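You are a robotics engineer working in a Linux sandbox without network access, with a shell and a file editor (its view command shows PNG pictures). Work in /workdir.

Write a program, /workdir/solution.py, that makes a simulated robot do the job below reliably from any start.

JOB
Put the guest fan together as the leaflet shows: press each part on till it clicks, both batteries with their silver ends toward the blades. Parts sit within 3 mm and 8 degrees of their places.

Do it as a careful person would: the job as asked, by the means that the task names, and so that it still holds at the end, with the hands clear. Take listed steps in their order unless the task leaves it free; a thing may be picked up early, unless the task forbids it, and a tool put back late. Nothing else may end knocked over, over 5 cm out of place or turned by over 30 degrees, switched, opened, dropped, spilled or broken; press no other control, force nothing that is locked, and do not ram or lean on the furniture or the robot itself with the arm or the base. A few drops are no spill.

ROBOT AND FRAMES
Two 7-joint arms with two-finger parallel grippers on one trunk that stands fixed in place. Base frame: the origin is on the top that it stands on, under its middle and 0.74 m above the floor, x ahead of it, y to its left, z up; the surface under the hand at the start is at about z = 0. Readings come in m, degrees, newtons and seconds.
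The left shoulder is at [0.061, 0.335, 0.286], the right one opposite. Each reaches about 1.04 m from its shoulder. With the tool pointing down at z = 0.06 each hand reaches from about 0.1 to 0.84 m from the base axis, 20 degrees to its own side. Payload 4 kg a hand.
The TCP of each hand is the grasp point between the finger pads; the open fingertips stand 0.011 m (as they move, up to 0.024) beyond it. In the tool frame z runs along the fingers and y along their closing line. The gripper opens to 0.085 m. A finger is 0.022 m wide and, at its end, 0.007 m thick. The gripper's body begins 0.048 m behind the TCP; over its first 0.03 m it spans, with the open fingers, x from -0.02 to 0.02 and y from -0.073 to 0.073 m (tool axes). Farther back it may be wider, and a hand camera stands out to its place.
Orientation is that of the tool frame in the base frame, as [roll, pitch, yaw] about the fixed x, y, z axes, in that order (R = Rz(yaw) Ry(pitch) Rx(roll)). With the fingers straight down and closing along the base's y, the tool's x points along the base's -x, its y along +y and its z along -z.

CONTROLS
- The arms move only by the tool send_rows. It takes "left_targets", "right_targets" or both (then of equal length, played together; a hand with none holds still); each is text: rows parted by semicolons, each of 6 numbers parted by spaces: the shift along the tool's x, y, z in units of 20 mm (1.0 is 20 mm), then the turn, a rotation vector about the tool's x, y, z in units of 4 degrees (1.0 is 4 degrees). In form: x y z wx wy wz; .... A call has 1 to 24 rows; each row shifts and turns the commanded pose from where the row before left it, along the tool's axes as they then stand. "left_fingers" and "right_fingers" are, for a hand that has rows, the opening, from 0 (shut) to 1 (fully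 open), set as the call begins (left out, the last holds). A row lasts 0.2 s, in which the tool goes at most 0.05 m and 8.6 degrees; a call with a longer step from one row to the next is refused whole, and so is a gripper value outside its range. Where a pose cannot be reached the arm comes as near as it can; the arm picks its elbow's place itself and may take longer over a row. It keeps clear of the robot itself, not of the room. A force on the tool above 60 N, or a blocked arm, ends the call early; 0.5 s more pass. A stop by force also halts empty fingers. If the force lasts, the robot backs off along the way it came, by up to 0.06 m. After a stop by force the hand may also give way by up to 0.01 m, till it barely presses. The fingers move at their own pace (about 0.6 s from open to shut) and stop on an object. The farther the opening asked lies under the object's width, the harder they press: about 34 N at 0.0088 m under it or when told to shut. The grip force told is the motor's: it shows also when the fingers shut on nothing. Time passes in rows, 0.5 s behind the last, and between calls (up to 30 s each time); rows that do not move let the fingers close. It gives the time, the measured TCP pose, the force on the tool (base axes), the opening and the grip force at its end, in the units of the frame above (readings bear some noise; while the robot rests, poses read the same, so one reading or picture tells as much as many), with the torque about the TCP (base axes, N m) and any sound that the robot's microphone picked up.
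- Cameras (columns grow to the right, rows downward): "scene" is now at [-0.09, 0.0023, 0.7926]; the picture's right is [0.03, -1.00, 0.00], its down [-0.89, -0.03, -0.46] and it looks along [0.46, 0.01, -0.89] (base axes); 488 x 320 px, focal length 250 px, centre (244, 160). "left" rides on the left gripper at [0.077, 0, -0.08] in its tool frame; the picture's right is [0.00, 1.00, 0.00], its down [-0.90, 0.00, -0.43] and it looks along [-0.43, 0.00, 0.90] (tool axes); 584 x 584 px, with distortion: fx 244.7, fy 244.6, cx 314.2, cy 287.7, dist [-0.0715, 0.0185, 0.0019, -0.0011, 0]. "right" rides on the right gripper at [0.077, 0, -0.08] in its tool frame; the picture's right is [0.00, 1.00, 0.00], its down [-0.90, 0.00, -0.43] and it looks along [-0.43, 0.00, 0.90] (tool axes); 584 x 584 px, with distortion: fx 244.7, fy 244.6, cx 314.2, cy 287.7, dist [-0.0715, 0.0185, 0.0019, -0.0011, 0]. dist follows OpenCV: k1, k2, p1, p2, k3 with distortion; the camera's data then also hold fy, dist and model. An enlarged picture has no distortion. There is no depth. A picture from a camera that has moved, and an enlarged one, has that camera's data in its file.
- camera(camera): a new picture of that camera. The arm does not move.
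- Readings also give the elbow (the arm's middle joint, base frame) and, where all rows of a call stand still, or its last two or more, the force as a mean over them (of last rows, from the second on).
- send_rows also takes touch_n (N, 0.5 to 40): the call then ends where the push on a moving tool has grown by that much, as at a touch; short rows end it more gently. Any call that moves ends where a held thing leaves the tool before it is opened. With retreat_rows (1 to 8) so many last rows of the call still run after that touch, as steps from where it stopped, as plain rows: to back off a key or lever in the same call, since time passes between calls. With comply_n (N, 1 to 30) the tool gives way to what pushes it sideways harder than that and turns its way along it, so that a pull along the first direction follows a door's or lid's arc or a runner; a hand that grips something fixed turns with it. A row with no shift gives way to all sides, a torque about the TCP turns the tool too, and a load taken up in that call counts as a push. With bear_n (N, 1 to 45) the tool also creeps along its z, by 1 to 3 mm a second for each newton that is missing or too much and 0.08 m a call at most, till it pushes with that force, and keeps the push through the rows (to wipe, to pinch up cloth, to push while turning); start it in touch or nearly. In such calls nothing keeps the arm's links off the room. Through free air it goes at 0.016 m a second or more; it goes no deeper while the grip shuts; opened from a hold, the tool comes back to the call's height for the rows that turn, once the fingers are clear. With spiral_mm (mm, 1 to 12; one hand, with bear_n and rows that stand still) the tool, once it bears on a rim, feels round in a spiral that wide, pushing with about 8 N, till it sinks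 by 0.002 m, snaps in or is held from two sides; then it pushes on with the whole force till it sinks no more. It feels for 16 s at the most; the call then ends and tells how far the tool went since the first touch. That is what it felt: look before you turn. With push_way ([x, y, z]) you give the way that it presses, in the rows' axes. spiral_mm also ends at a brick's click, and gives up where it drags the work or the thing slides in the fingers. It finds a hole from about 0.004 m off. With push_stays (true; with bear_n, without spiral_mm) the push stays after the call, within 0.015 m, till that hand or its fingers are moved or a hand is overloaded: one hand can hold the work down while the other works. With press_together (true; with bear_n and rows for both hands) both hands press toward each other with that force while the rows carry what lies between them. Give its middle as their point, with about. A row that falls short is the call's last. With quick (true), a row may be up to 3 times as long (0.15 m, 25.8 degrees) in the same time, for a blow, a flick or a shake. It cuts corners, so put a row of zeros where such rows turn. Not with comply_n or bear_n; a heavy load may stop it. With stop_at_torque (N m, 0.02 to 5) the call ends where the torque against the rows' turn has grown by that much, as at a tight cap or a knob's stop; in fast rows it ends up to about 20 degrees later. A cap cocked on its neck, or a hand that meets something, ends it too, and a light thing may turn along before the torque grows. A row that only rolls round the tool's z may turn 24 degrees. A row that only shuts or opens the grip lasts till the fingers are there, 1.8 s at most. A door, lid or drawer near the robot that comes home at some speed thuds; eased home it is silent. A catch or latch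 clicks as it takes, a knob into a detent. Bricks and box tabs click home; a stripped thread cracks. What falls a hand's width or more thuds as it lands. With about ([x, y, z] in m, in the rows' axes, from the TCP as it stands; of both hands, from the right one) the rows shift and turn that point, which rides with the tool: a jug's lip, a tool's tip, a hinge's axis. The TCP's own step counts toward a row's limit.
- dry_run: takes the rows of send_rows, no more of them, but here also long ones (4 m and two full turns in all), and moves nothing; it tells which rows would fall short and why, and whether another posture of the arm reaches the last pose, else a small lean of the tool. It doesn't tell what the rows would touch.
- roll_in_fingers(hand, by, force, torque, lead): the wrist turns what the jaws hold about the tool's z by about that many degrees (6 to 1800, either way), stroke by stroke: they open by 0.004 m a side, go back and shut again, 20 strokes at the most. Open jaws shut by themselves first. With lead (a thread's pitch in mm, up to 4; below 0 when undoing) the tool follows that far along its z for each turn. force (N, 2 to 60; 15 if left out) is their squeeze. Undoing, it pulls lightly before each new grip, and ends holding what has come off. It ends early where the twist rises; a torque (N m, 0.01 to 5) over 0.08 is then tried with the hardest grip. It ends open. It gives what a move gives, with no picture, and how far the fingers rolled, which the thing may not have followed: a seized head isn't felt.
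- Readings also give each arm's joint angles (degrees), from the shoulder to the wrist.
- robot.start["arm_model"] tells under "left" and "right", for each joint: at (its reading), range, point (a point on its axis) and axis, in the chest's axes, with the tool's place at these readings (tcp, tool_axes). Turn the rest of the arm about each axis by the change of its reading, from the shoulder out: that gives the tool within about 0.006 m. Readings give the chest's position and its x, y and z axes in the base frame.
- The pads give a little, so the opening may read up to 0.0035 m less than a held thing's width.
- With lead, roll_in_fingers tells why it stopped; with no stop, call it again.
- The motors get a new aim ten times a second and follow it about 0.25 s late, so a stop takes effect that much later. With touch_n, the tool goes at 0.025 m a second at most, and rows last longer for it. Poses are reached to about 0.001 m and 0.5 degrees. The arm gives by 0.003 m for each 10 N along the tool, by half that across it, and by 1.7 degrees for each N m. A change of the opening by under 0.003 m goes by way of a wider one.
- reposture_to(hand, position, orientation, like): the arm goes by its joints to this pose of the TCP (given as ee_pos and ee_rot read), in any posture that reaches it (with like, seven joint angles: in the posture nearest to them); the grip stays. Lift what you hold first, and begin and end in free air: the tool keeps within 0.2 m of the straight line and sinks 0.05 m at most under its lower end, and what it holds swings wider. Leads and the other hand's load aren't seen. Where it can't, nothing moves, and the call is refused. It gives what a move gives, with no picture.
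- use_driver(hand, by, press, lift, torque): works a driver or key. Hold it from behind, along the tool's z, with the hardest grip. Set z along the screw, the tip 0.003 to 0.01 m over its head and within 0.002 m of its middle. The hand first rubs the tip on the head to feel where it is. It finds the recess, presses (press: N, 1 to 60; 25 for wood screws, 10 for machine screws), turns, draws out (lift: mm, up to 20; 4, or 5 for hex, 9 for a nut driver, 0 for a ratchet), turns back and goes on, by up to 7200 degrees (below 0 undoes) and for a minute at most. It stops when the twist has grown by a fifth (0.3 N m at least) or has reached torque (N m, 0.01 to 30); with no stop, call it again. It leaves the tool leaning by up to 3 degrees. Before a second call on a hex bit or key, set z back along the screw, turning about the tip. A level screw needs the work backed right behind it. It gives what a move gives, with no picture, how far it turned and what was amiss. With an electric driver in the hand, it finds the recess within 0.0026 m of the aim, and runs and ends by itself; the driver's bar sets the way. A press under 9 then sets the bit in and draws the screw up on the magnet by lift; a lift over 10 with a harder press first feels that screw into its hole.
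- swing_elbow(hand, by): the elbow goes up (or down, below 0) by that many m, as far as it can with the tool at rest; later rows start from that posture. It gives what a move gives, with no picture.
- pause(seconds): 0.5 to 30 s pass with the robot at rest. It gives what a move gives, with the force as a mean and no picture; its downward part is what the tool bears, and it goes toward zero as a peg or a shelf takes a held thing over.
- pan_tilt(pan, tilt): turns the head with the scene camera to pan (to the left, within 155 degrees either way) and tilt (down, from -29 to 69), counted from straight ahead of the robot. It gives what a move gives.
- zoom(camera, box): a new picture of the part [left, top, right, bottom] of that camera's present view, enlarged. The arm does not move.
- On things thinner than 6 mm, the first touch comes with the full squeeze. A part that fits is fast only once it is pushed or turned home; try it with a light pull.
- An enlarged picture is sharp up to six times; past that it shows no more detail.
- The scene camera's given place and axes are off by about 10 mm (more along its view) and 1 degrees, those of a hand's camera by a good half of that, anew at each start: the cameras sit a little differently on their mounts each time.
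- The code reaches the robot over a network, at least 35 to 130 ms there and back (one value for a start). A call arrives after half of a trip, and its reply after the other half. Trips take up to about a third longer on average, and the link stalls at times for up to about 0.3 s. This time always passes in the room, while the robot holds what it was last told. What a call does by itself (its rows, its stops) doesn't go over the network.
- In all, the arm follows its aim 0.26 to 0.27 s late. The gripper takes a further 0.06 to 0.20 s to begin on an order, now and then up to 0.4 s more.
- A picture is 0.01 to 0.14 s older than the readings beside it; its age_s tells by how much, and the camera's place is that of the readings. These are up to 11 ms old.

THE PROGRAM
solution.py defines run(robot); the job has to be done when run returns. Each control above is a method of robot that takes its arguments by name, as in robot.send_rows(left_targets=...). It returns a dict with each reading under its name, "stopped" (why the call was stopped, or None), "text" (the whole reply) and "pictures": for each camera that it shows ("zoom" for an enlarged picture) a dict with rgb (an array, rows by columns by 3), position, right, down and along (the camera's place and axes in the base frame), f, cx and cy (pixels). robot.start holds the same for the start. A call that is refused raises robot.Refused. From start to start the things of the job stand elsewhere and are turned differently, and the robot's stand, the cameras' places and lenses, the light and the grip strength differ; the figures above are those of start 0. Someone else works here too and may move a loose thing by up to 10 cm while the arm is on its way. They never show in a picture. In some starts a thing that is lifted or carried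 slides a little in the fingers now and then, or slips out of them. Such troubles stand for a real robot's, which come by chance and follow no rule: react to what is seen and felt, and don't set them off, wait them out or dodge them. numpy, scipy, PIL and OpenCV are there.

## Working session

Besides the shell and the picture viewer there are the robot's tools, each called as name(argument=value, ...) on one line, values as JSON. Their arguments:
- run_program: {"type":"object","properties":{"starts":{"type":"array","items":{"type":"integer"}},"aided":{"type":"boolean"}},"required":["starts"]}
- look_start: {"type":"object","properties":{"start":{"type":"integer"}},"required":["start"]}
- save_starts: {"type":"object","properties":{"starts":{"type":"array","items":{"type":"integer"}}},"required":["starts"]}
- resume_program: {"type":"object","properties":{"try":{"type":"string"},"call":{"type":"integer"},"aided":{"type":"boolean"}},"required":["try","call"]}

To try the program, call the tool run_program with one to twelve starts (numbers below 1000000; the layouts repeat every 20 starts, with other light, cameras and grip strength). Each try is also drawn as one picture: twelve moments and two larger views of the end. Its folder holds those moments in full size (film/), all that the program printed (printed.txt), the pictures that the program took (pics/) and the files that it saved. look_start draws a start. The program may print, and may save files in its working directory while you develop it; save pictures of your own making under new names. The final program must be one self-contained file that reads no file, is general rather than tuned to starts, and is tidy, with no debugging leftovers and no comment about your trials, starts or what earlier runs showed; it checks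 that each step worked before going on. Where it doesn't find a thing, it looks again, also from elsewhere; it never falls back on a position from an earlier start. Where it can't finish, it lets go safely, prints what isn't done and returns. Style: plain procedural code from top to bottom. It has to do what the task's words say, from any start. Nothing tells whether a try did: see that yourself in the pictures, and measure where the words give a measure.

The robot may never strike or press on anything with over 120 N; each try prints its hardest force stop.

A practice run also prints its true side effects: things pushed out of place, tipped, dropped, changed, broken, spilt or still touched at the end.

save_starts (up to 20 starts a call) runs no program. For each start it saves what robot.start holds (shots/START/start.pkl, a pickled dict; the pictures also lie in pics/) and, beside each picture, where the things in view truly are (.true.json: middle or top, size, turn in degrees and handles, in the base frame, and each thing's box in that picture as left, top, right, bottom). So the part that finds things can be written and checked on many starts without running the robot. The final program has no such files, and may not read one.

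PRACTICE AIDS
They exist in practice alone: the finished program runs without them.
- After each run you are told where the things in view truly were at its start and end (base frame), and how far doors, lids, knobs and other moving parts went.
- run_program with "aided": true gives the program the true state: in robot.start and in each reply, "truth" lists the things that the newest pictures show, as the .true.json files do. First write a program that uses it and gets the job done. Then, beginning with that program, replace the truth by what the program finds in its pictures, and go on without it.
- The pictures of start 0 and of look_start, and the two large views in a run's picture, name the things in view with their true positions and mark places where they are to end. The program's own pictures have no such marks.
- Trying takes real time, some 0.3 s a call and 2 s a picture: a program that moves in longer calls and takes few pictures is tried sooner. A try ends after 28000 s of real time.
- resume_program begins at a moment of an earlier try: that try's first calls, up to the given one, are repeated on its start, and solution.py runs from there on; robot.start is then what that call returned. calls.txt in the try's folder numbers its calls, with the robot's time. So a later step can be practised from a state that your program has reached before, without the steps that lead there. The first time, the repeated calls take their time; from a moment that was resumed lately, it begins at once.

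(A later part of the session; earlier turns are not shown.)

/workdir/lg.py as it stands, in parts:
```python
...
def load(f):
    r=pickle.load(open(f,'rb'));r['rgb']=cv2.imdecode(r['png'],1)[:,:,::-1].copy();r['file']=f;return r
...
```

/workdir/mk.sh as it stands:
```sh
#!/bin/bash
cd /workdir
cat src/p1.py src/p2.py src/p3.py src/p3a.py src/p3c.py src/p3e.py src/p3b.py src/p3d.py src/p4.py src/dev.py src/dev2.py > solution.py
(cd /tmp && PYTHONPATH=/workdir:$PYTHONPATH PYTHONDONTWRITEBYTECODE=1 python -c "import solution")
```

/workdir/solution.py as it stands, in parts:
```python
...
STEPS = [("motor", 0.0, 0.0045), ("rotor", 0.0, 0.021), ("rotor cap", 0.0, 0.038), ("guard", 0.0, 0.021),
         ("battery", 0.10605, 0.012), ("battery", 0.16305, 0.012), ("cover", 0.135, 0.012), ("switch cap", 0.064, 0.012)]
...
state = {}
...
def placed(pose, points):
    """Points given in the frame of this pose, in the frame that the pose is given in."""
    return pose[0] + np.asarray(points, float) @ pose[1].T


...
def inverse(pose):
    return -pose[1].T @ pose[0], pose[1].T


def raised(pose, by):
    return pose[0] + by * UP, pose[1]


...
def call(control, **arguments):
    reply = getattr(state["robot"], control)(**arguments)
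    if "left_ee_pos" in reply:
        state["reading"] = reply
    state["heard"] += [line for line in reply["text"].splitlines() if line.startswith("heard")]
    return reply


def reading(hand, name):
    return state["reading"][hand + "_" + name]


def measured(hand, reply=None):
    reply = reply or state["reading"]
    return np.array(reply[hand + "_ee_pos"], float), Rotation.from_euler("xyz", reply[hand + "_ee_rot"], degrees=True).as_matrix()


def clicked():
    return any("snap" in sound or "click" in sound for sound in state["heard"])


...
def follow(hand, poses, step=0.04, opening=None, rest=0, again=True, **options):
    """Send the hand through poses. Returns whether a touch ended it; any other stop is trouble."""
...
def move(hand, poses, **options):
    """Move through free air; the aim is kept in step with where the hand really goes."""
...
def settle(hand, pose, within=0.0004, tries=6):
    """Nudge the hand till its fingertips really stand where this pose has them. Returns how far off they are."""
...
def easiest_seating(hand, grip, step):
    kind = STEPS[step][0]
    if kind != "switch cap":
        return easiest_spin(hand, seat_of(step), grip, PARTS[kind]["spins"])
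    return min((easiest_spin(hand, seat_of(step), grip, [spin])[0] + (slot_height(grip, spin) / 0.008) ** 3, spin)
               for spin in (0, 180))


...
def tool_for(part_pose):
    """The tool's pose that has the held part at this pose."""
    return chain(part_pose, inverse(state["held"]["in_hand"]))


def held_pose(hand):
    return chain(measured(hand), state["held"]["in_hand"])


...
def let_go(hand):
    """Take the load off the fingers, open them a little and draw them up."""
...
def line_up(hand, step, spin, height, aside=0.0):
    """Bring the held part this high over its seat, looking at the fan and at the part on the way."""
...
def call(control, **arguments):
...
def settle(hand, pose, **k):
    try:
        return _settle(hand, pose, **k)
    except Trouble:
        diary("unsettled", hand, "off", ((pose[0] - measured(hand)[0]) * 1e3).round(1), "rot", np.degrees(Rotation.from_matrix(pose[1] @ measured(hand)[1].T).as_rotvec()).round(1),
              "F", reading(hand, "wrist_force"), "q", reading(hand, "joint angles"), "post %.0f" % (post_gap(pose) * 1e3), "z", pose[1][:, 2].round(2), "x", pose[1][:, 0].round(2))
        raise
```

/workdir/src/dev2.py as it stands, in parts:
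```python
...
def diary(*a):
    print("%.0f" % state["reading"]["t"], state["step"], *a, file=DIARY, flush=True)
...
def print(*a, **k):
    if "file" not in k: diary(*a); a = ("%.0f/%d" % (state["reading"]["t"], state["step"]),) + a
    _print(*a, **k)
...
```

View /workdir/m.png

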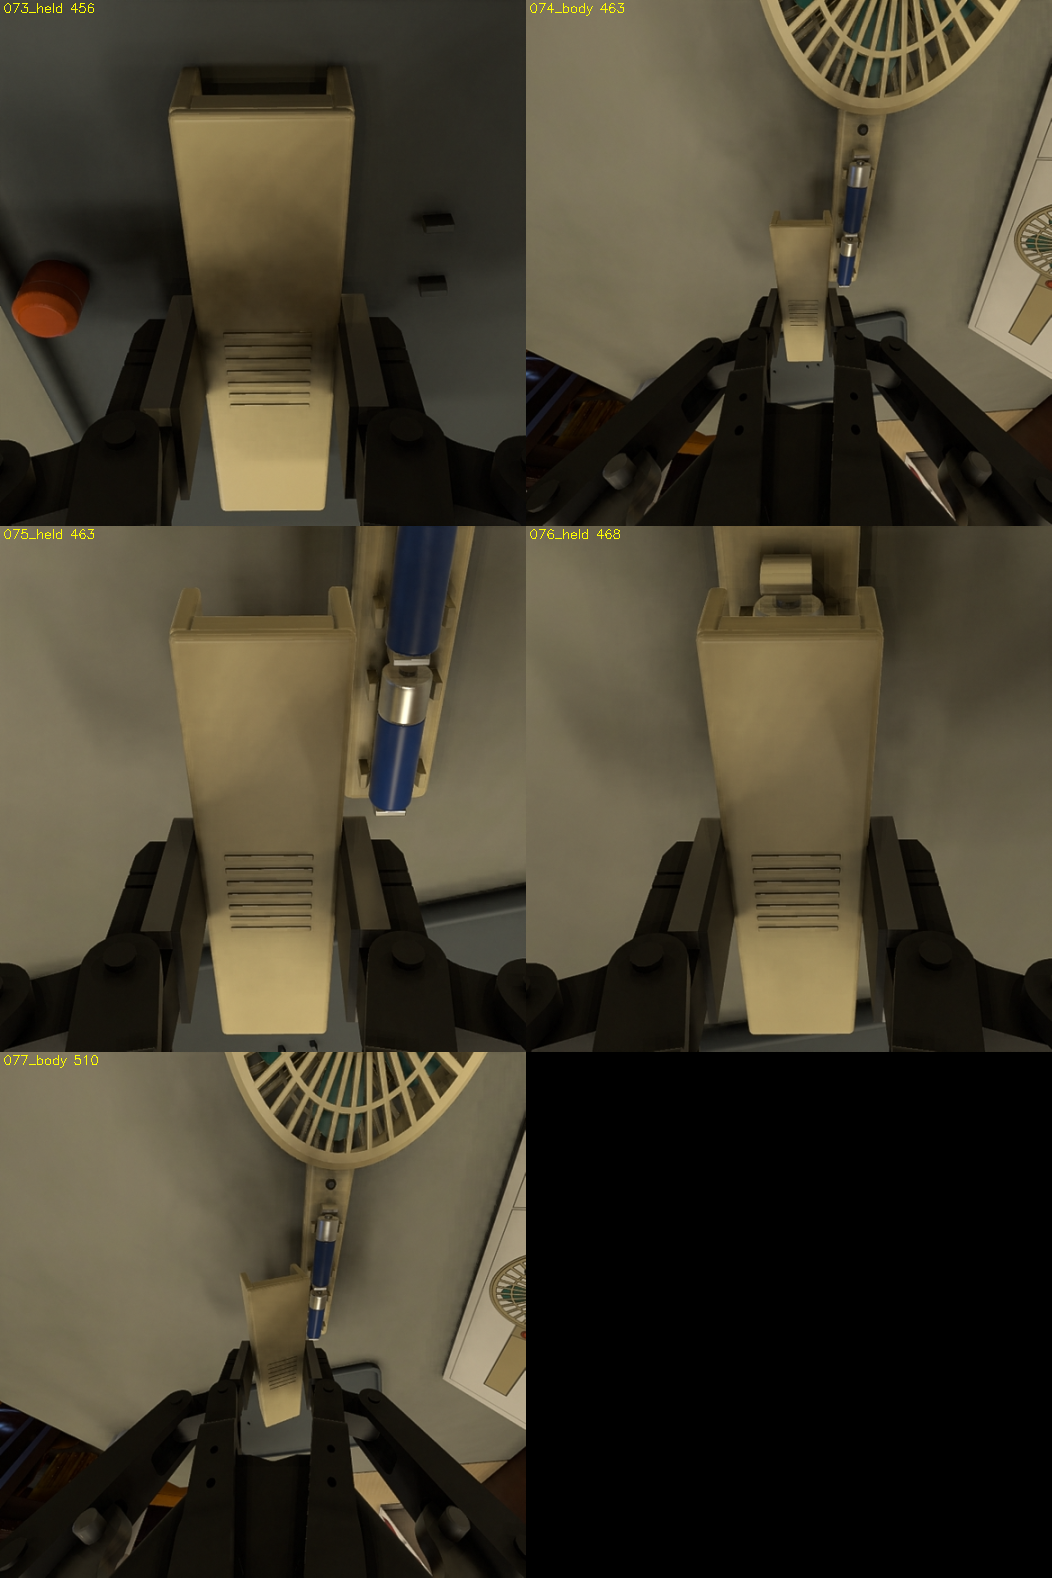

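```bash
cd /workdir; cat > pst.py <<'E'
import glob,re,sys,collections
pat=sys.argv[1:]
D=collections.defaultdict(list)
for p in pat:
  for f in sorted(glob.glob('runs/%s*/diary.txt'%p)):
    for l in open(f):
        m=re.match(r'(\d+) (\d) pressed (\w+) (\w+) (.*)',l)
        if not m: continue
        tr=[re.match(r'(-?[\d.]+):(-?\d+),(-?\d+),(-?\d+)(\*?)',x).groups() for x in m[5].split()]
        first=tr[0]; pre=[t for t in tr if not t[4]]; post=[t for t in tr if t[4]]
        fmax=max([int(t[3]) for t in pre],default=0); hmax=[t[0] for t in pre if int(t[3])==fmax][-1] if pre else ''
        D[int(m[2])].append('%s%s%s%s'%('' if m[3]=='True' else 'FAIL'+f[5:8]+f[14:-10]+':',first[0],'[%dN@%s]'%(fmax,hmax) if fmax>3 else '', '>'+post[0][0] if post and pre else ''))
for k in sorted(D): print(k,len(D[k]),' '.join(D[k]));print()
E
python pst.py 02[5-9] 03
```

```text
0 39 -0.1 0.3>-0.7 0.6>-0.4 -0.4 -0.8 0.5>-0.5 0.5>-0.5 0.2>-0.9 7.5[16N@2.7]>1.2 0.6>-0.6 0.3>-1.0 -0.5 0.5>-0.6 -1.0 0.2>-0.7 -0.5 -0.5 -0.6 0.5>-0.4 0.6>-0.3 -0.3 FAIL036132:8.3[15N@8.1] 0.5 -0.9 -0.6 -0.3 -0.8 -0.2 0.3>-0.8 -0.8 -0.6 -0.4 -0.7 -0.7 0.4>-0.5 -0.6 0.4>-0.5 7.1[4N@7.0]>-0.2 0.6>-0.6

1 34 0.4 -0.4 -0.1 0.5 0.3 0.1 0.3 1.2>-0.1 -0.1 -0.1 16.2>3.9 0.1 -0.2 -0.2 0.1 -0.0 0.2 0.1 0.1 0.2 -0.2 -0.1 0.4 11.9>-0.0 0.0 -0.1 0.5 0.2 -0.4 0.1 -0.2 0.4 0.0 0.5

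2 33 5.4 1.3[9N@0.9]>0.0 1.5[10N@0.9]>-0.1 1.1[5N@1.0]>0.2 0.8[8N@0.8]>0.0 1.1[9N@0.8]>0.0 1.0[8N@0.9]>-0.1 1.5[10N@1.2]>0.2 1.1[8N@0.9]>-0.4 1.0[7N@0.8]>0.1 0.7[9N@0.6]>-0.4 1.8[8N@1.6]>0.8 0.8[9N@0.6]>-0.3 4.9[10N@3.4]>-0.5 1.2[6N@1.1]>0.1 1.4[8N@1.1]>0.4 1.3[8N@1.1]>0.1 0.8[7N@0.6]>-0.7 1.3[10N@1.0]>-0.0 1.1[8N@0.7]>0.2 0.7[6N@0.7]>-0.2 1.2[8N@1.1]>0.3 1.0[8N@0.7]>-0.4 1.3[11N@1.0]>0.3 1.0[10N@0.8]>-0.2 0.9[9N@0.8]>-0.0 1.7[9N@1.4]>0.2 1.2[9N@0.9]>0.1 1.3[10N@1.1]>0.2 0.9[8N@0.9]>-0.4 1.4[9N@1.3]>0.1 1.2[8N@0.9]>0.1 1.0[8N@0.9]>-0.1

3 31 -0.0 0.6>-0.4 -0.1 0.6>-0.5 -0.3 -0.6 -0.5 0.2>-0.6 0.6[4N@0.6]>-0.2 -0.2 0.8>0.2 -0.3 -0.4 0.2 -0.1 -0.2 4.0 0.2 0.9>0.1 -0.2 1.9 -0.7 0.5[4N@0.5]>-0.3 0.7>-0.3 1.1>-0.1 -0.3 0.6>-0.2 0.7>-0.5 0.2>-0.7 0.9>-0.3 -0.5

4 30 0.6 0.8 0.1 1.0 1.2 0.6 1.1[4N@1.1]>0.1 3.0[6N@3.0]>0.1 0.9 1.4 0.5 0.3 0.0 2.5[5N@2.0]>0.5 1.1[4N@1.1]>-0.1 1.3 1.5 1.1 1.7[5N@1.7]>0.5 0.7 1.4[4N@1.4]>0.9 0.4 -0.3 2.0[4N@2.0]>0.9 2.0[5N@2.0]>0.9 2.0[4N@2.0]>0.8 1.6[5N@1.6]>0.5 1.5[5N@1.5]>0.4 0.3 1.9[6N@1.9]>0.7

5 29 1.5 -0.4 0.7 1.6[4N@1.6]>0.4 1.0 0.4 1.2[5N@1.2]>0.1 -0.0 1.7[5N@1.7]>0.1 0.7 -0.2 2.1[4N@2.1]>1.1 0.5 2.3[8N@1.4]>0.4 1.3 1.4[5N@1.4]>-0.5 2.0[5N@2.0]>1.0 -0.2 0.3 1.1 0.8 0.9 0.4 1.1 1.5[4N@1.5]>0.1 0.9[6N@0.9]>-0.0 1.7[5N@1.7]>1.0 2.6[5N@2.6]>-0.1 2.1[6N@1.1]>0.1

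6 34 0.3 6.7 0.7>-0.5 0.6 7.6[5N@7.8]>0.0 FAIL02690:8.5[15N@8.3] 7.8>-0.1 -0.7 10.2[7N@1.4]>0.4 0.2[5N@-0.1]>-0.9 FAIL02892:8.2[29N@5.6] 6.8[6N@5.2]>2.0 0.3 0.3 0.3 0.9 8.1>0.2 FAIL037121:0.7[29N@0.1] 8.4[7N@7.1]>0.5 -0.1 3.2 7.9>-0.1 0.3 8.1[4N@7.8]>0.5 FAIL038121:0.6[28N@0.1] FAIL038121:0.6[29N@-0.0] 0.7 FAIL038122:6.0[29N@4.3] 5.6[9N@5.2]>4.1 FAIL038124:8.1[28N@-2.6] -0.3 0.6 9.0>1.7 0.6

7 29 FAIL02681:1.1[29N@-0.0] 1.0[8N@0.6]>-0.0 0.9[9N@0.6]>-0.2 FAIL02684:1.1[29N@-0.1] 0.1 1.5[4N@1.2]>0.1 FAIL02688:2.2[30N@0.5] 1.3 1.3[8N@0.8]>0.0 1.1[11N@0.7]>-0.2 1.0[7N@0.8]>-0.2 1.3[17N@0.0]>-0.2 FAIL02892:1.1[29N@-0.8] 0.7[18N@0.1]>-0.0 1.1[7N@0.8]>0.1 1.1[7N@1.0]>0.0 0.9[7N@0.3]>-0.2 1.3[26N@0.0]>0.0 1.1[10N@0.7]>-0.4 1.2[8N@0.9]>-0.3 1.1[9N@0.2]>-0.2 1.0[7N@0.9]>0.0 1.1[13N@0.8]>0.6 FAIL038122:1.6[30N@0.0] 1.3[27N@-0.1]>-0.1 1.0[8N@0.8]>0.0 1.0[9N@0.7]>-0.1 1.0[9N@0.9]>0.3 0.7[8N@0.5]>0.0
```

```bash
cd /workdir; for r in 038_start121 037_start121 038_start122; do echo == $r; awk '$2==6' runs/$r/diary.txt | cut -c1-140; done; python - <<'E'
import pickle
r=pickle.load(open('/workdir/runs/038_start124/log076_held.pkl','rb'))
for t in r['truth']: print(t)
E
```

```text
== 038_start121
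411 6 fit cover [0.75] [ 428.  -345.     5.3] yaw109.0 tilt0.0 T[-1.   0.  -0.3] yaw-0 tilt0
413 6 fit cover [0.73 0.62] [ 427.9 -345.1    5.4] yaw109.0 tilt0.0 T[-0.9  0.1 -0.4] yaw-0 tilt0
420 6 held cover 0.76 [-2.  -0.1 -0.5 -0.2] T[-1.5  0.7  0.2] yaw-0 tilt0 w28.9
427 6 fit body [0.69] [261.1  58.9   0. ] yaw-1.0 tilt0.0 T[-0.6  0.4 -0. ] yaw-0 tilt0
427 6 held cover 0.69 [-2.3 -0.1 -0.2 -0.3] T[-1.6 -0.1  0.7] yaw-1 tilt0 w28.9
427 6 skim 44 [ 90. -74.  62.]
433 6 held cover 0.77 [-2.1 -0.1 -0.2  0. ] T[-1.7  0.2  0.5] yaw0 tilt0 w28.9
454 6 pressed False right 0.6:-1,1,3 0.5:-0,1,3 0.5:-1,-1,6 0.5:0,-1,8 0.5:0,0,9 0.4:1,-1,11 0.4:-1,-2,13 0.4:-3,-2,14 0.6:-1,-3,16 0.4:-3,-
459 6 fit body [0.69] [262.5  58.8   0. ] yaw-1.3 tilt0.0 T[-1.   0.5 -0. ] yaw0 tilt0
459 6 held cover 0.72 [-2.5 -0.1 -0.3 -1. ] T[-2.  -0.7  0.6] yaw0 tilt0 w28.9
459 6 skim 33 [134. -84.  64.]
465 6 held cover 0.74 [-2.3 -0.1 -0.5 -0.7] T[-2.5 -0.1  0.8] yaw0 tilt1 w28.9
485 6 pressed False right 0.6:-0,-0,4 0.5:-0,-2,5 0.5:-2,-2,8 0.5:-3,-2,9 0.5:0,-1,10 0.4:-0,-2,12 0.5:-0,-2,14 0.5:-2,-2,16 0.5:-2,-4,17 0.
491 6 fit body [0.67] [263.5  59.4   0. ] yaw-1.0 tilt0.0 T[-1.   0.8 -0. ] yaw-0 tilt0
491 6 held cover 0.61 [-1.6 -0.2  0.3 -0.9] T[-2.5 -0.   0.4] yaw1 tilt0 w28.9
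491 6 skim 33 [135.  84.  62.]
496 6 held cover 0.71 [-2.3 -0.2 -0.4 -1. ] T[-2.2 -0.8 -0.1] yaw0 tilt0 w28.9
508 6 pressed True right 0.7:-1,-1,6* 0.6:-2,-0,6*
== 037_start121
397 6 fit cover [0.73] [ 428.  -345.2    5.3] yaw108.9 tilt0.0 T[-1.   0.2 -0.3] yaw0 tilt0
399 6 fit cover [0.61 0.65] [ 427.7 -345.3    5.3] yaw108.9 tilt0.0 T[-0.7  0.3 -0.3] yaw0 tilt0
404 6 held cover 0.74 [-1.9  0.1 -0.7 -0. ] T[-1.8  1.   0.3] yaw0 tilt0 w28.9
411 6 fit body [0.68] [262.4  59.7   0. ] yaw-1.4 tilt0.0 T[-0.9 -0.4 -0. ] yaw0 tilt0
411 6 held cover 0.72 [-2.1  0.1 -0.3  0. ] T[-2.5 -0.6  0.3] yaw-0 tilt0 w28.9
411 6 skim 44 [ 88. -74.  64.]
417 6 held cover 0.75 [-2.2  0.1 -0.5 -0.2] T[-2.5 -0.3  0.6] yaw0 tilt0 w28.9
442 6 pressed False right 0.7:1,-0,3 0.7:-1,-0,6 0.7:0,-0,8 0.6:-1,-1,11 0.6:-2,-1,11 0.6:-1,-2,12 0.5:-1,-1,16 0.4:-2,-2,16 0.4:-2,-3,18 0.
448 6 fit body [0.68] [262.6  59.6   0. ] yaw-1.6 tilt0.0 T[-1.1 -0.4 -0. ] yaw1 tilt0
448 6 held cover 0.70 [-2.5  0.2 -0.5 -0.8] T[-2.3 -0.7  0. ] yaw-0 tilt1 w28.9
448 6 skim 33 [135. -85.  64.]
454 6 held cover 0.78 [-2.1  0.2 -0.5 -0.4] T[-1.9 -0.2  0.4] yaw-0 tilt0 w28.9
476 6 pressed True right 8.4:-0,0,0 8.4:-1,0,2 8.2:-1,1,4 8.0:0,-0,6 7.6:-0,-2,7 7.1:0,-2,7 2.2:-1,-1,-0 1.7:-0,0,1 1.6:-1,0,1 0.5:-1,0,3* 0
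== 038_start122
395 6 fit cover [0.83] [ 368.1 -226.8    5.2] yaw38.6 tilt0.0 T[-0.1 -0.2 -0.2] yaw0 tilt0
397 6 fit cover [0.83 0.76] [ 368.1 -226.8    5.5] yaw38.6 tilt0.0 T[-0.1 -0.2 -0.5] yaw0 tilt0
402 6 held cover 0.73 [-0.5  0.1 -0.2 -0.8] T[0.2 0.1 0.9] yaw0 tilt0 w28.9
410 6 fit body [0.71] [177.3 -40.2   0. ] yaw-17.9 tilt0.0 T[-0.2 -0.5 -0. ] yaw-0 tilt0
410 6 held cover 0.65 [-0.8 -0.1  0.4 -1.8] T[-1.4  0.2  5.9] yaw-0 tilt1 w28.9
410 6 skim 33 [133. -45.  64.]
415 6 held cover 0.55 [-0.7 -0.2 -0.3 -1.6] T[-0.9  0.9  6.4] yaw-0 tilt2 w28.9
442 6 pressed False left 6.0:0,-0,1 5.9:0,0,2 5.8:-0,-0,3 5.5:-1,1,6 5.4:-1,2,9 5.4:-1,-0,9 4.7:-0,1,9 4.7:-1,0,10 4.7:-2,2,13 4.6:-2,0,14 4
447 6 fit body [0.71] [179.  -40.3   0. ] yaw-17.6 tilt0.0 T[-1.1  0.4 -0. ] yaw-0 tilt0
447 6 held cover 0.60 [-0.3 -0.4 -0.1 -1. ] T[-1.6  0.2  4.4] yaw0 tilt0 w28.9
447 6 skim 33 [134.  44.  63.]
452 6 held cover 0.58 [-0.1 -0.4  0.3  0.8] T[-0.7  0.9  5.2] yaw-0 tilt1 w28.9
468 6 pressed True left 5.6:-1,-1,1 5.9:1,-1,3 5.7:0,0,4 5.5:-2,-1,6 5.2:-1,-0,9 5.2:-1,0,8 4.1:-2,-1,7*
{'name': 'fan body', 'centre': [0.444, -0.009, 0.013], 'size': [0.249, 0.104, 0.026], 'yaw': -104.0, 'tilt': 0, 'foot_top_z': [0.0, 0.026]}
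{'name': 'fan motor', 'centre': [0.461, 0.062, 0.019], 'size': [0.024, 0.024, 0.03], 'yaw': -30.0, 'tilt': 0, 'foot_top_z': [0.004, 0.034]}
{'name': 'five-blade rotor', 'centre': [0.463, 0.064, 0.032], 'size': [0.082, 0.085, 0.022], 'yaw': 35.0, 'tilt': 0, 'foot_top_z': [0.021, 0.043]}
{'name': 'rotor cap', 'centre': [0.461, 0.062, 0.044], 'size': [0.021, 0.021, 0.011], 'yaw': 19.0, 'tilt': 0, 'foot_top_z': [0.038, 0.049]}
{'name': 'fan guard', 'centre': [0.461, 0.062, 0.037], 'size': [0.112, 0.112, 0.032], 'yaw': -41.0, 'tilt': 0, 'foot_top_z': [0.021, 0.054]}
{'name': 'blue battery', 'centre': [0.436, -0.041, 0.019], 'size': [0.05, 0.014, 0.014], 'yaw': -104.0, 'tilt': 45, 'foot_top_z': [0.009, 0.029]}
{'name': 'blue battery', 'centre': [0.422, -0.096, 0.019], 'size': [0.05, 0.014, 0.014], 'yaw': -104.0, 'tilt': 1, 'foot_top_z': [0.012, 0.027]}
{'name': 'battery cover', 'centre': [0.43, -0.069, 0.041], 'size': [0.124, 0.029, 0.018], 'yaw': -104.0, 'tilt': 0, 'foot_top_z': [0.032, 0.05]}
{'name': 'switch cap', 'centre': [0.334, -0.22, 0.011], 'size': [0.014, 0.014, 0.012], 'yaw': -51.0, 'tilt': 0, 'foot_top_z': [0.005, 0.017]}
{'name': 'guest fan leaflet', 'centre': [0.653, -0.045, 0.133], 'size': [0.42, 0.193, 0.265], 'yaw': -89.0, 'tilt': 0, 'foot_top_z': [0.0, 0.265]}
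{'name': 'fan handle tray', 'centre': [0.347, -0.328, 0.006], 'size': [0.24, 0.28, 0.012], 'yaw': -87.0, 'tilt': 0, 'foot_top_z': [0.0, 0.012]}
{'name': 'fan head tray', 'centre': [0.366, 0.278, 0.006], 'size': [0.24, 0.28, 0.012], 'yaw': -84.0, 'tilt': 0, 'foot_top_z': [0.0, 0.012]}
```

```bash
cd /workdir; cat > src/x12.py <<'E'

STEPS[:] = [STEPS[6]]
def wrench(hand):
    r = call("pause", seconds=1.0)
    return np.r_[r[hand + "_wrist_force"], r[hand + "_torque"]]
def press_on(hand, step):
    spin = easiest_seating(hand, state["held"]["grip"], step)[1]
    seat = line_up(hand, step, spin, 0.02)
    B = (seat[0], state["body"][1])
    def at(dx, dy, h): return tool_for((placed(B, [dx, dy, h]), seat[1]))
    def err():
        p = held_pose(hand); r = np.degrees(Rotation.from_matrix(B[1].T @ p[1] @ seat[1].T @ B[1]).as_rotvec())
        return "%s r%s" % ((placed(inverse(B), p[0]) * 1e3).round(1).tolist(), r.round(1).tolist())
    move(hand, [at(0, 0, 0.011)], step=0.003)
    out = []
    for dy in (0, 0.0005, 0.001, 0.0015, 0.002, -0.0005, -0.001, -0.0015, -0.002):
        move(hand, [at(0, dy, 0.011)], step=0.003); settle(hand, at(0, dy, 0.011), within=0.00025, tries=8)
        w0 = wrench(hand); e0 = err()
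        touched = follow(hand, [raised(state["aim"][hand], -0.006)], step=0.001, touch_n=3)
        s = ""
        if touched:
            follow(hand, [raised(state["aim"][hand], -0.002)], step=0.001)
            w = wrench(hand) - w0
            F, T = B[1].T @ w[:3], B[1].T @ w[3:]
            tcp = placed(inverse(B), measured(hand)[0]); rz = 0.008 - tcp[2]
            s = "F%s T%s at(%.0f,%.0f)" % (F.round(1), T.round(2), 1e3 * (tcp[0] + (rz * F[0] - T[1]) / F[2]), 1e3 * (tcp[1] + (T[0] + rz * F[1]) / F[2]))
        diary("peck", dy * 1e3, e0, touched, err(), s)
        out.append("%.1f%s" % (dy * 1e3, "X" if touched else "o"))
        move(hand, [raised(state["aim"][hand], 0.011 - (held_pose(hand)[0][2] - seat[0][2]))], step=0.002)
    good = [float(o[:-1]) for o in out if o[-1] == "o"]
    mid = np.mean(good) / 1e3 if good else 0
    sign = 1 if int(state["robot"].start["pictures"]["scene"]["rgb"].sum()) % 2 else -1
    print(hand, spin, " ".join(out))
    move(hand, [at(sign * 0.003, mid, 0.011)], step=0.003); settle(hand, at(sign * 0.003, mid, 0.011))
    for dx in sign * np.arange(0.003, -0.002, -0.0004):
        move(hand, [at(dx, mid, 0.004)], step=0.002); settle(hand, at(dx, mid, 0.004), within=0.00025, tries=8)
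        follow(hand, [raised(state["aim"][hand], -0.006)], step=0.001, touch_n=5)
        follow(hand, [raised(state["aim"][hand], -0.003)], step=0.001, rest=2)
        diary("along", round(dx * 1e3, 1), err(), (B[1].T @ reading(hand, "wrist_force")).round(1), clicked())
        if clicked():
            print("clicked at", round(dx * 1e3, 1), err()); break
        move(hand, [raised(state["aim"][hand], 0.005)], step=0.002)
    let_go(hand)
    state["heard"].append("heard: snap")
E
./mk.sh; cat src/x12.py >> solution.py
```

```text
(no output)
```

run_program(starts=[121,122,124,127,90,117], aided=true)

```text
start 121: the program ran to its end; ended at 364 s after 305 calls; force stops 0; side effects: none; picture: runs/039_start121/film.png
truly, at the start (base frame, m): fan body middle [0.326, 0.059, 0.013], turned -2.0 degrees; fan motor middle [0.209, -0.11, 0.015], turned -151.0 degrees; five-blade rotor middle [0.284, 0.24, 0.016], turned 116.0 degrees; rotor cap middle [0.254, -0.045, 0.006], turned 21.0 degrees; fan guard middle [0.396, 0.313, 0.021], turned -75.0 degrees; blue battery middle [0.314, -0.155, 0.007], turned -122.0 degrees; blue battery middle [0.341, -0.332, 0.012], turned -8.0 degrees; battery cover middle [0.427, -0.345, 0.014], turned 109.0 degrees; switch cap middle [0.198, -0.211, 0.006], turned 142.0 degrees; guest fan leaflet middle [0.645, -0.131, 0.133], turned -87.0 degrees; fan head tray middle [0.336, 0.286, 0.006], turned -75.0 degrees; fan handle tray middle [0.371, -0.325, 0.006], turned -90.0 degrees
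truly, at the end (base frame, m): fan body middle [0.384, 0.037, 0.013], turned -5.0 degrees; fan motor middle [0.209, -0.11, 0.015], turned -151.0 degrees; five-blade rotor middle [0.284, 0.24, 0.016], turned 116.0 degrees; fan guard middle [0.396, 0.313, 0.021], turned -75.0 degrees; blue battery middle [0.314, -0.155, 0.007], turned -122.0 degrees; blue battery middle [0.341, -0.332, 0.012], turned -8.0 degrees; battery cover middle [0.445, 0.032, 0.021], turned 175.0 degrees
49/0 Trying again: the left hand does not see the marks on the fan
297/0 right 180 0.0o 0.5o 1.0o 1.5X 2.0X -0.5X -1.0X -1.5o -2.0o
352/0 clicked at 1.4 [1.1, -0.2, 0.5] r[0.2, 0.0, 0.1]
364/1 The fan is put together.

start 122: the program ran to its end; ended at 259 s after 224 calls; force stops 0; side effects: none; picture: runs/039_start122/film.png
truly, at the start (base frame, m): fan body middle [0.246, -0.062, 0.013], turned -18.0 degrees; fan motor middle [0.196, 0.06, 0.015], turned 146.0 degrees; five-blade rotor middle [0.218, 0.322, 0.016], turned -105.0 degrees; rotor cap middle [0.455, 0.269, 0.006], turned 112.0 degrees; fan guard middle [0.342, 0.296, 0.021], turned -90.0 degrees; blue battery middle [0.217, -0.292, 0.012], turned -152.0 degrees; blue battery middle [0.213, -0.336, 0.012], turned 7.0 degrees; battery cover middle [0.368, -0.227, 0.014], turned 39.0 degrees; switch cap middle [0.307, -0.301, 0.011], turned 65.0 degrees; fan handle tray middle [0.312, -0.286, 0.006], turned -89.0 degrees; guest fan leaflet middle [0.602, -0.03, 0.133], turned -93.0 degrees; fan head tray middle [0.277, 0.286, 0.006], turned -90.0 degrees
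truly, at the end (base frame, m): fan body middle [0.244, -0.06, 0.013], turned -17.0 degrees; fan motor middle [0.196, 0.06, 0.015], turned 146.0 degrees; five-blade rotor middle [0.218, 0.322, 0.016], turned -105.0 degrees; rotor cap middle [0.455, 0.269, 0.006], turned 112.0 degrees; fan guard middle [0.342, 0.296, 0.021], turned -90.0 degrees; blue battery middle [0.217, -0.292, 0.012], turned -152.0 degrees; blue battery middle [0.213, -0.336, 0.012], turned 7.0 degrees; battery cover middle [0.304, -0.079, 0.021], turned -18.0 degrees; switch cap middle [0.307, -0.301, 0.011], turned 65.0 degrees
217/0 right 180 0.0o 0.5o 1.0o 1.5o 2.0o -0.5o -1.0o -1.5o -2.0o
246/0 clicked at -2.6 [-2.3, 0.7, 3.4] r[-0.0, -0.1, -0.1]
259/1 The fan is put together.

start 124: the program ran to its end; ended at 258 s after 219 calls; force stops 0; side effects: none; picture: runs/039_start124/film.png
truly, at the start (base frame, m): fan body middle [0.44, -0.006, 0.013], turned -102.0 degrees; fan motor middle [0.261, 0.164, 0.02], turned -45.0 degrees; five-blade rotor middle [0.295, 0.308, 0.016], turned -84.0 degrees; rotor cap middle [0.184, -0.016, 0.006], turned -57.0 degrees; fan guard middle [0.451, 0.232, 0.021], turned -103.0 degrees; blue battery middle [0.196, -0.076, 0.007], turned -95.0 degrees; blue battery middle [0.351, -0.374, 0.012], turned 33.0 degrees; battery cover middle [0.323, -0.268, 0.014], turned 178.0 degrees; switch cap middle [0.334, -0.22, 0.011], turned -51.0 degrees; fan head tray middle [0.366, 0.278, 0.006], turned -84.0 degrees; fan handle tray middle [0.347, -0.328, 0.006], turned -87.0 degrees; guest fan leaflet middle [0.653, -0.045, 0.133], turned -89.0 degrees
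truly, at the end (base frame, m): fan body middle [0.44, -0.005, 0.013], turned -103.0 degrees; fan motor middle [0.261, 0.164, 0.02], turned -45.0 degrees; five-blade rotor middle [0.295, 0.308, 0.016], turned -84.0 degrees; rotor cap middle [0.184, -0.016, 0.006], turned -57.0 degrees; fan guard middle [0.451, 0.232, 0.021], turned -103.0 degrees; blue battery middle [0.196, -0.076, 0.007], turned -95.0 degrees; blue battery middle [0.351, -0.374, 0.012], turned 33.0 degrees; battery cover middle [0.427, -0.065, 0.021], turned -102.0 degrees; switch cap middle [0.334, -0.22, 0.011], turned -51.0 degrees
231/0 right 0 0.0o 0.5X 1.0X 1.5X 2.0X -0.5o -1.0X -1.5o -2.0o
244/0 clicked at -3.0 [-2.9, -1.1, 0.6] r[0.2, 0.2, 0.1]
258/1 The fan is put together.

start 127: the program ran to its end; ended at 485 s after 418 calls; force stops 0; side effects: none; picture: runs/039_start127/film.png
truly, at the start (base frame, m): fan body middle [0.304, -0.048, 0.013], turned -91.0 degrees; fan motor middle [0.112, -0.003, 0.015], turned 71.0 degrees; five-blade rotor middle [0.204, 0.326, 0.016], turned -90.0 degrees; rotor cap middle [0.232, 0.126, 0.006], turned -21.0 degrees; fan guard middle [0.346, 0.236, 0.021], turned -144.0 degrees; blue battery middle [0.403, -0.094, 0.007], turned -47.0 degrees; blue battery middle [0.29, -0.254, 0.012], turned 85.0 degrees; battery cover middle [0.375, -0.377, 0.014], turned -31.0 degrees; switch cap middle [0.148, -0.142, 0.006], turned -173.0 degrees; guest fan leaflet middle [0.542, 0.057, 0.133], turned -91.0 degrees; fan head tray middle [0.272, 0.289, 0.006], turned -90.0 degrees; fan handle tray middle [0.321, -0.322, 0.006], turned -94.0 degrees
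truly, at the end (base frame, m): fan body middle [0.304, -0.046, 0.013], turned -91.0 degrees; fan motor middle [0.111, -0.003, 0.015], turned 71.0 degrees; five-blade rotor middle [0.204, 0.326, 0.016], turned -90.0 degrees; rotor cap middle [0.232, 0.126, 0.006], turned -21.0 degrees; fan guard middle [0.346, 0.238, 0.021], turned -144.0 degrees; blue battery middle [0.403, -0.094, 0.007], turned -47.0 degrees; blue battery middle [0.29, -0.254, 0.012], turned 85.0 degrees; battery cover middle [0.303, -0.108, 0.021], turned -91.0 degrees
250/0 right 0 0.0X 0.5X 1.0X 1.5o 2.0X -0.5X -1.0X -1.5X -2.0X
254/0 Trying again: the right hand does not get to its place
459/0 left 180 0.0o 0.5o 1.0o 1.5o 2.0o -0.5o -1.0o -1.5o -2.0o
472/0 clicked at -3.0 [-3.4, 0.1, 4.4] r[0.2, 0.5, -0.0]
485/1 The fan is put together.

start 90: the program ran to its end; ended at 754 s after 626 calls; force stops 0; side effects: none; picture: runs/039_start90/film.png
truly, at the start (base frame, m): fan body middle [0.293, 0.057, 0.013], turned -165.0 degrees; fan motor middle [0.476, 0.21, 0.015], turned -89.0 degrees; five-blade rotor middle [0.291, 0.393, 0.016], turned 117.0 degrees; rotor cap middle [0.328, 0.228, 0.006], turned -154.0 degrees; fan guard middle [0.424, 0.405, 0.021], turned -86.0 degrees; blue battery middle [0.247, -0.078, 0.007], turned -6.0 degrees; blue battery middle [0.47, -0.141, 0.012], turned -2.0 degrees; battery cover middle [0.424, -0.257, 0.014], turned 0.0 degrees; switch cap middle [0.386, -0.332, 0.011], turned 157.0 degrees; fan head tray middle [0.36, 0.39, 0.006], turned -86.0 degrees; fan handle tray middle [0.371, -0.225, 0.006], turned -90.0 degrees; guest fan leaflet middle [0.668, 0.07, 0.133], turned -89.0 degrees
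truly, at the end (base frame, m): fan body middle [0.319, 0.134, 0.013], turned -175.0 degrees; fan motor middle [0.476, 0.21, 0.015], turned -89.0 degrees; five-blade rotor middle [0.291, 0.393, 0.016], turned 117.0 degrees; rotor cap middle [0.328, 0.228, 0.006], turned -154.0 degrees; fan guard middle [0.424, 0.405, 0.021], turned -86.0 degrees; blue battery middle [0.247, -0.078, 0.007], turned -6.0 degrees; blue battery middle [0.47, -0.141, 0.012], turned -2.0 degrees; battery cover middle [0.257, 0.129, 0.021], turned 4.0 degrees; switch cap middle [0.386, -0.332, 0.011], turned 157.0 degrees
50/0 Trying again: the left hand does not see the marks on the fan
299/0 right 0 0.0o 0.5X 1.0o 1.5X 2.0X -0.5o -1.0o -1.5X -2.0X
306/0 Trying again: the right hand does not get to its place
492/0 right 0 0.0o 0.5o 1.0X 1.5X 2.0X -0.5o -1.0X -1.5X -2.0X
495/0 Trying again: the right hand does not get to its place
683/0 right 0 0.0o 0.5X 1.0X 1.5X 2.0X -0.5o -1.0o -1.5o -2.0X
741/0 clicked at 1.8 [1.2, -1.1, 0.9] r[-0.0, -0.1, -0.4]
754/1 The fan is put together.

start 117: the program ran to its end; ended at 275 s after 238 calls; force stops 0; side effects: none; picture: runs/039_start117/film.png
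truly, at the start (base frame, m): fan body middle [0.324, 0.049, 0.013], turned -88.0 degrees; fan motor middle [0.121, 0.099, 0.015], turned 146.0 degrees; five-blade rotor middle [0.252, 0.334, 0.016], turned -44.0 degrees; rotor cap middle [0.178, 0.181, 0.006], turned -60.0 degrees; fan guard middle [0.39, 0.356, 0.021], turned -94.0 degrees; blue battery middle [0.421, -0.234, 0.012], turned 54.0 degrees; blue battery middle [0.146, -0.195, 0.007], turned -9.0 degrees; battery cover middle [0.126, -0.057, 0.009], turned -145.0 degrees; switch cap middle [0.385, -0.346, 0.011], turned -138.0 degrees; guest fan leaflet middle [0.59, -0.005, 0.133], turned -91.0 degrees; fan head tray middle [0.325, 0.35, 0.006], turned -94.0 degrees; fan handle tray middle [0.329, -0.242, 0.006], turned -90.0 degrees
truly, at the end (base frame, m): fan body middle [0.324, 0.052, 0.013], turned -88.0 degrees; fan motor middle [0.121, 0.099, 0.015], turned 146.0 degrees; five-blade rotor middle [0.252, 0.334, 0.016], turned -44.0 degrees; rotor cap middle [0.178, 0.181, 0.006], turned -60.0 degrees; fan guard middle [0.39, 0.356, 0.021], turned -94.0 degrees; blue battery middle [0.421, -0.234, 0.012], turned 54.0 degrees; blue battery middle [0.146, -0.195, 0.007], turned -9.0 degrees; battery cover middle [0.326, -0.01, 0.021], turned -88.0 degrees; switch cap middle [0.385, -0.346, 0.011], turned -138.0 degrees
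250/0 left 180 0.0o 0.5o 1.0o 1.5X 2.0X -0.5X -1.0X -1.5X -2.0X
263/0 clicked at -3.0 [-2.8, 0.9, 1.2] r[-0.1, 0.4, 0.2]
275/1 The fan is put together.
```

```bash
cd /workdir; for s in 121 122 124 127 117; do echo == $s; grep -E "peck|along|held|fit body" runs/039_start$s/diary.txt | cut -c1-190 | tail -n 19 | head -n 17; done
```

```text
== 121
175 0 held cover 0.70 [-1.8  0.4 -0.5 -0.1] T[-1.5  0.7  0.3] yaw0 tilt0 w28.9
181 0 fit body [0.73] [308.8  43.    0. ] yaw-4.8 tilt0.0 T[-1.   0.2 -0. ] yaw-0 tilt0
181 0 held cover 0.70 [-1.9  0.4 -0.2 -0.2] T[-1.2  0.  -0. ] yaw-0 tilt0 w28.9
186 0 held cover 0.67 [-1.1  0.4 -0.2 -0.1] T[-2.1  0.1  0.8] yaw-0 tilt1 w28.9
204 0 peck 0.0 [0.0, 0.1, 11.0] r[-0.3, -0.3, 0.1] False [-0.2, 0.2, 5.5] r[-0.3, -0.3, 0.1] 
214 0 peck 0.5 [0.1, 0.4, 11.0] r[0.2, 0.2, 0.1] False [0.3, 0.5, 4.7] r[0.2, 0.2, 0.1] 
226 0 peck 1.0 [-0.7, 0.2, 10.9] r[0.2, 0.2, 0.1] False [-0.7, 0.1, 5.1] r[0.1, 0.2, 0.1] 
241 0 peck 1.5 [-0.2, 1.0, 11.2] r[-0.1, -0.1, -0.2] True [-0.0, 1.4, 8.4] r[-0.2, 0.0, -0.2] F[-0.8 -1.2  3.6] T[-0.03  0.1   0.01] at(-19,4)
252 0 peck 2.0 [0.1, 2.1, 11.3] r[-0.1, -0.1, -0.2] True [0.1, 2.0, 8.4] r[-0.2, 0.0, -0.2] F[-1.4 -1.5  4.2] T[-0.1   0.07  0.03] at(-6,-9)
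266 0 peck -0.5 [0.3, -0.8, 11.6] r[-0.1, -0.1, -0.2] True [0.4, -0.6, 6.2] r[-0.1, -0.1, -0.2] F[-0.7  0.2 -0.2] T[-0.02 -0.01 -0.01] at(-158,129)
275 0 peck -1.0 [-0.2, -1.3, 11.1] r[-0.1, -0.1, 0.3] True [0.2, -0.8, 6.8] r[-0.1, -0.1, 0.3] F[-0.2 -0.5 -1. ] T[-0.    0.01 -0.03] at(7,-14)
287 0 peck -1.5 [0.6, -1.4, 11.2] r[-0.1, -0.1, 0.3] False [0.9, -1.5, 5.5] r[-0.1, -0.1, 0.3] 
296 0 peck -2.0 [-0.0, -1.8, 11.0] r[0.4, -0.1, -0.2] False [0.5, -1.5, 5.6] r[0.4, -0.1, -0.2] 
309 0 along 3.0 [3.7, 0.8, 0.4] r[-0.0, 0.0, 0.2] [-1.4 -3.1  8.6] False
322 0 along 2.6 [3.0, 0.5, 0.3] r[-0.0, 0.0, -0.2] [ 1.1 -1.9  8.6] False
334 0 along 2.2 [3.0, 0.2, 0.3] r[0.1, 0.0, -0.2] [-0.9 -0.7  8.2] False
340 0 along 1.8 [2.1, -0.3, 0.4] r[0.1, 0.0, 0.1] [-0.1 -1.5  5.2] False
== 122
105 0 held cover 0.66 [-0.   0.2  0.2  0.4] T[-1.9  0.4  0.4] yaw1 tilt0 w29.0
112 0 fit body [0.74] [177.5 -39.1   0. ] yaw-17.8 tilt0.0 T[-0.3 -0.6 -0. ] yaw-0 tilt0
112 0 held cover 0.54 [-0.3 -0.2  0.1  0.4] T[-1.1  1.2  3.7] yaw-0 tilt0 w29.0
117 0 held cover 0.59 [-0.2 -0.2  0.2  0.6] T[-0.9  1.1  3.7] yaw-0 tilt0 w29.0
130 0 peck 0.0 [0.5, -0.1, 11.1] r[0.1, -0.1, -0.0] False [0.9, 0.2, 5.4] r[0.1, -0.1, -0.0] 
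142 0 peck 0.5 [-0.6, 0.9, 10.8] r[0.1, -0.1, -0.0] False [-0.7, 0.1, 4.9] r[0.1, -0.1, -0.0] 
153 0 peck 1.0 [-0.3, 1.1, 10.2] r[0.1, -0.1, -0.0] False [0.3, 0.7, 4.8] r[0.1, -0.1, -0.0] 
165 0 peck 1.5 [-1.0, 1.9, 11.3] r[-0.0, -0.1, 0.4] False [-0.6, 1.9, 4.8] r[-0.0, -0.1, 0.4] 
172 0 peck 2.0 [0.1, 1.9, 10.8] r[-0.0, -0.1, 0.4] False [0.2, 2.6, 4.9] r[-0.0, -0.1, 0.4] 
184 0 peck -0.5 [0.2, 0.1, 10.1] r[-0.1, 0.4, -0.1] False [0.4, 0.2, 4.4] r[-0.1, 0.3, -0.1] 
197 0 peck -1.0 [-0.4, -1.0, 11.1] r[0.1, -0.1, -0.1] False [0.4, -0.4, 4.9] r[0.1, -0.1, -0.1] 
204 0 peck -1.5 [0.2, -1.6, 11.3] r[0.1, 0.1, -0.1] False [0.4, -1.5, 4.8] r[0.1, -0.1, -0.1] 
216 0 peck -2.0 [-0.1, -2.2, 11.0] r[0.1, -0.1, -0.1] False [0.3, -1.8, 4.6] r[0.1, -0.1, -0.1] 
234 0 along -3.0 [-3.6, 0.9, 3.4] r[0.1, -0.2, 0.4] [-1.3 -1.7  8.5] False
246 0 along -2.6 [-2.3, 0.7, 3.4] r[-0.0, -0.1, -0.1] [-0.6 -1.9  8.4] True
== 124
105 0 held cover 0.77 [ 0.2 -0.7 -0.1  0.1] T[-0.9 -1.6  0.8] yaw1 tilt0 w28.8
111 0 fit body [0.79] [455.8  64.2   0. ] yaw-102.4 tilt0.0 T[-0.6 -0.9 -0. ] yaw0 tilt0
111 0 held cover 0.80 [ 0.3 -0.8  0.6  0.3] T[ 1.  -1.1  1.2] yaw0 tilt1 w28.8
115 0 held cover 0.79 [ 0.6 -0.6  0.3  0.5] T[ 0.6 -1.3  1.2] yaw0 tilt0 w28.8
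133 0 peck 0.0 [0.8, 0.2, 11.2] r[-0.2, -0.1, 0.1] False [0.4, -0.2, 5.3] r[-0.2, -0.1, 0.1] 
144 0 peck 0.5 [-0.2, 0.6, 11.0] r[0.3, 0.0, 0.1] True [-0.1, 1.0, 8.4] r[0.2, 0.3, 0.1] F[ 0.5 -0.5  4.5] T[-0.07  0.16  0.05] at(-43,-10)
159 0 peck 1.0 [0.7, 1.0, 11.7] r[-0.2, -0.1, 0.1] True [0.4, 1.3, 8.3] r[-0.3, 0.3, 0.1] F[0.  0.  4.1] T[-0.11  0.1   0.05] at(-28,-26)
171 0 peck 1.5 [-0.0, 1.4, 11.0] r[-0.2, -0.1, 0.1] True [-0.4, 2.0, 8.4] r[-0.3, 0.2, 0.1] F[0.3 0.3 4.6] T[-0.01  0.18  0.01] at(-46,-1)
179 0 peck 2.0 [0.0, 2.0, 10.8] r[0.2, 0.0, 0.1] True [-0.6, 2.0, 8.6] r[0.2, 0.2, 0.2] F[-0.  -0.4  4.7] T[-0.05  0.13  0.03] at(-33,-5)
191 0 peck -0.5 [0.2, -0.7, 10.6] r[0.2, 0.0, 0.1] False [-0.0, -0.1, 4.4] r[0.2, 0.0, 0.1] 
206 0 peck -1.0 [-0.2, -1.5, 11.5] r[-0.3, -0.1, -0.4] True [-0.7, -0.8, 8.0] r[-0.1, -0.3, -0.4] F[-0.  -0.4  3.1] T[ 0.   -0.11 -0.04] at(31,5)
218 0 peck -1.5 [0.3, -1.7, 10.9] r[-0.3, -0.1, 0.1] False [-0.2, -1.2, 5.0] r[-0.3, -0.1, 0.1] 
230 0 peck -2.0 [-0.2, -2.4, 10.5] r[0.2, 0.1, 0.1] False [0.4, -2.1, 4.3] r[0.2, 0.1, 0.1] 
244 0 along -3.0 [-2.9, -1.1, 0.6] r[0.2, 0.2, 0.1] [ 1.6 -0.9  5.2] True
== 127
207 0 peck -0.5 [0.3, -0.9, 11.6] r[-0.3, 0.4, 0.1] True [-0.1, -1.2, 9.3] r[-0.2, 0.2, 0.2] F[-0.7  0.4  2.6] T[ 0.03 -0.15 -0.02] at(65,7)
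221 0 peck -1.0 [-0.3, -2.3, 12.0] r[-0.1, -0.1, -0.2] True [-0.4, -1.6, 8.7] r[-0.0, -0.3, -0.2] F[-0.5 -1.   1.7] T[ 0.03 -0.09  0.01] at(60,35)
235 0 peck -1.5 [-0.6, -1.5, 11.1] r[-0.1, -0.1, -0.2] True [0.7, -0.6, 8.6] r[0.2, -0.1, -0.2] F[0.2 0.5 4.6] T[ 0.05 -0.24  0.05] at(51,8)
249 0 peck -2.0 [0.7, -1.8, 10.8] r[-0.0, 0.3, -0.2] True [0.2, -2.2, 8.9] r[0.1, 0.1, -0.2] F[ 0.2 -0.1  2.4] T[ 0.06 -0.08  0.  ] at(30,25)
315 0 fit body [0.77] [304.9  24.3   0. ] yaw-90.4 tilt0.0 T[-1.2  1.3 -0. ] yaw-1 tilt0
346 0 held cover 0.74 [-0.2 -0.7 -0.4 -0.8] T[-1.5 -1.2 -0. ] yaw-180 tilt0 w28.7
350 0 fit body [0.79] [305.1  23.9   0. ] yaw-90.6 tilt0.0 T[-1.6  1.2 -0. ] yaw-0 tilt0
350 0 held cover 0.68 [ 0.2 -0.7  0.3  0.4] T[-1.5 -1.5  1. ] yaw-179 tilt1 w28.7
355 0 held cover 0.77 [-0.7 -0.7 -0.3 -0.4] T[-1.3 -0.8  0.8] yaw180 tilt0 w28.7
372 0 peck 0.0 [0.1, 0.9, 10.9] r[-0.2, 0.2, 0.1] False [-0.2, 0.6, 5.1] r[-0.2, 0.2, -0.0] 
384 0 peck 0.5 [-0.7, -0.1, 11.0] r[0.3, -0.3, 0.1] False [0.1, 1.0, 4.6] r[0.3, -0.3, 0.1] 
396 0 peck 1.0 [0.4, 0.0, 11.0] r[-0.2, 0.1, 0.1] False [0.2, 0.7, 5.5] r[-0.1, 0.2, 0.1] 
406 0 peck 1.5 [0.2, 1.6, 10.8] r[0.3, 0.1, 0.1] False [1.2, 1.8, 5.3] r[0.3, 0.2, 0.1] 
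417 0 peck 2.0 [0.0, 2.9, 10.5] r[0.3, 0.1, 0.1] False [-0.9, 2.6, 5.7] r[0.3, 0.2, 0.1] 
423 0 peck -0.5 [-0.1, -0.5, 11.0] r[-0.2, 0.1, 0.1] False [0.1, -0.5, 5.1] r[-0.1, 0.2, 0.1] 
435 0 peck -1.0 [0.7, -0.2, 11.9] r[-0.2, 0.1, 0.1] False [-0.1, -0.3, 5.8] r[-0.1, 0.2, 0.1] 
446 0 peck -1.5 [0.5, -1.6, 11.6] r[-0.1, 0.1, -0.4] False [0.3, -1.3, 5.6] r[-0.1, 0.2, -0.4] 
== 117
117 0 held cover 0.77 [ 0.1  0.1 -0.3 -0.3] T[-0.  -0.3 -0.3] yaw-180 tilt0 w28.9
122 0 fit body [0.79] [321.4 121.2   0. ] yaw-88.4 tilt0.0 T[-0.2  0.  -0. ] yaw0 tilt0
122 0 held cover 0.77 [ 0.8  0.1  0.5 -0.9] T[ 1.  -1.1  2.6] yaw-180 tilt0 w28.9
127 0 held cover 0.78 [ 0.8  0.1  0.5 -0.7] T[ 1.  -0.6  2.3] yaw180 tilt1 w28.9
144 0 peck 0.0 [0.3, -0.1, 11.1] r[0.0, 0.1, 0.1] False [-0.2, 0.4, 4.9] r[0.0, 0.1, 0.1] 
156 0 peck 0.5 [-0.3, 0.5, 10.9] r[0.0, 0.1, 0.1] False [-0.1, 1.1, 4.6] r[0.0, 0.1, 0.1] 
168 0 peck 1.0 [-0.6, 1.3, 10.2] r[0.0, 0.1, 0.1] False [-0.1, 2.1, 4.9] r[0.0, 0.1, 0.1] 
183 0 peck 1.5 [0.4, 2.2, 10.8] r[0.0, 0.1, 0.1] True [0.1, 1.9, 9.6] r[-0.1, 0.3, 0.0] F[-0.4  0.3  4.9] T[-0.11  0.16  0.01] at(-32,-22)
193 0 peck 2.0 [-0.1, 1.9, 11.3] r[0.0, 0.1, 0.1] True [0.1, 1.3, 7.6] r[0.0, 0.1, 0.1] F[-0.  -0.4  1.1] T[0.02 0.02 0.04] at(-19,31)
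208 0 peck -0.5 [-0.2, -0.8, 11.3] r[0.0, 0.1, 0.1] True [0.2, -0.6, 9.4] r[0.1, 0.4, 0.1] F[ 1.4 -1.6  5.7] T[0.03 0.27 0.01] at(-56,13)
222 0 peck -1.0 [-0.4, -0.7, 10.8] r[0.0, 0.1, 0.1] True [0.5, -1.1, 9.2] r[0.1, 0.4, 0.1] F[-0.3  0.3  4.6] T[0.07 0.23 0.01] at(-48,11)
235 0 peck -1.5 [0.5, -1.1, 11.2] r[0.0, -0.3, -0.4] True [0.1, -0.9, 9.6] r[0.1, -0.0, -0.4] F[ 0.1 -0.9  3.3] T[ 0.04  0.27 -0.04] at(-84,19)
249 0 peck -2.0 [-0.1, -1.1, 11.1] r[0.1, -0.1, 0.1] True [-0.2, -1.4, 9.4] r[0.2, 0.2, 0.1] F[ 0.1 -0.5  4.9] T[ 0.06  0.25 -0.04] at(-53,13)
263 0 along -3.0 [-2.8, 0.9, 1.2] r[-0.1, 0.4, 0.2] [-1.  -1.2  7.3] True
```

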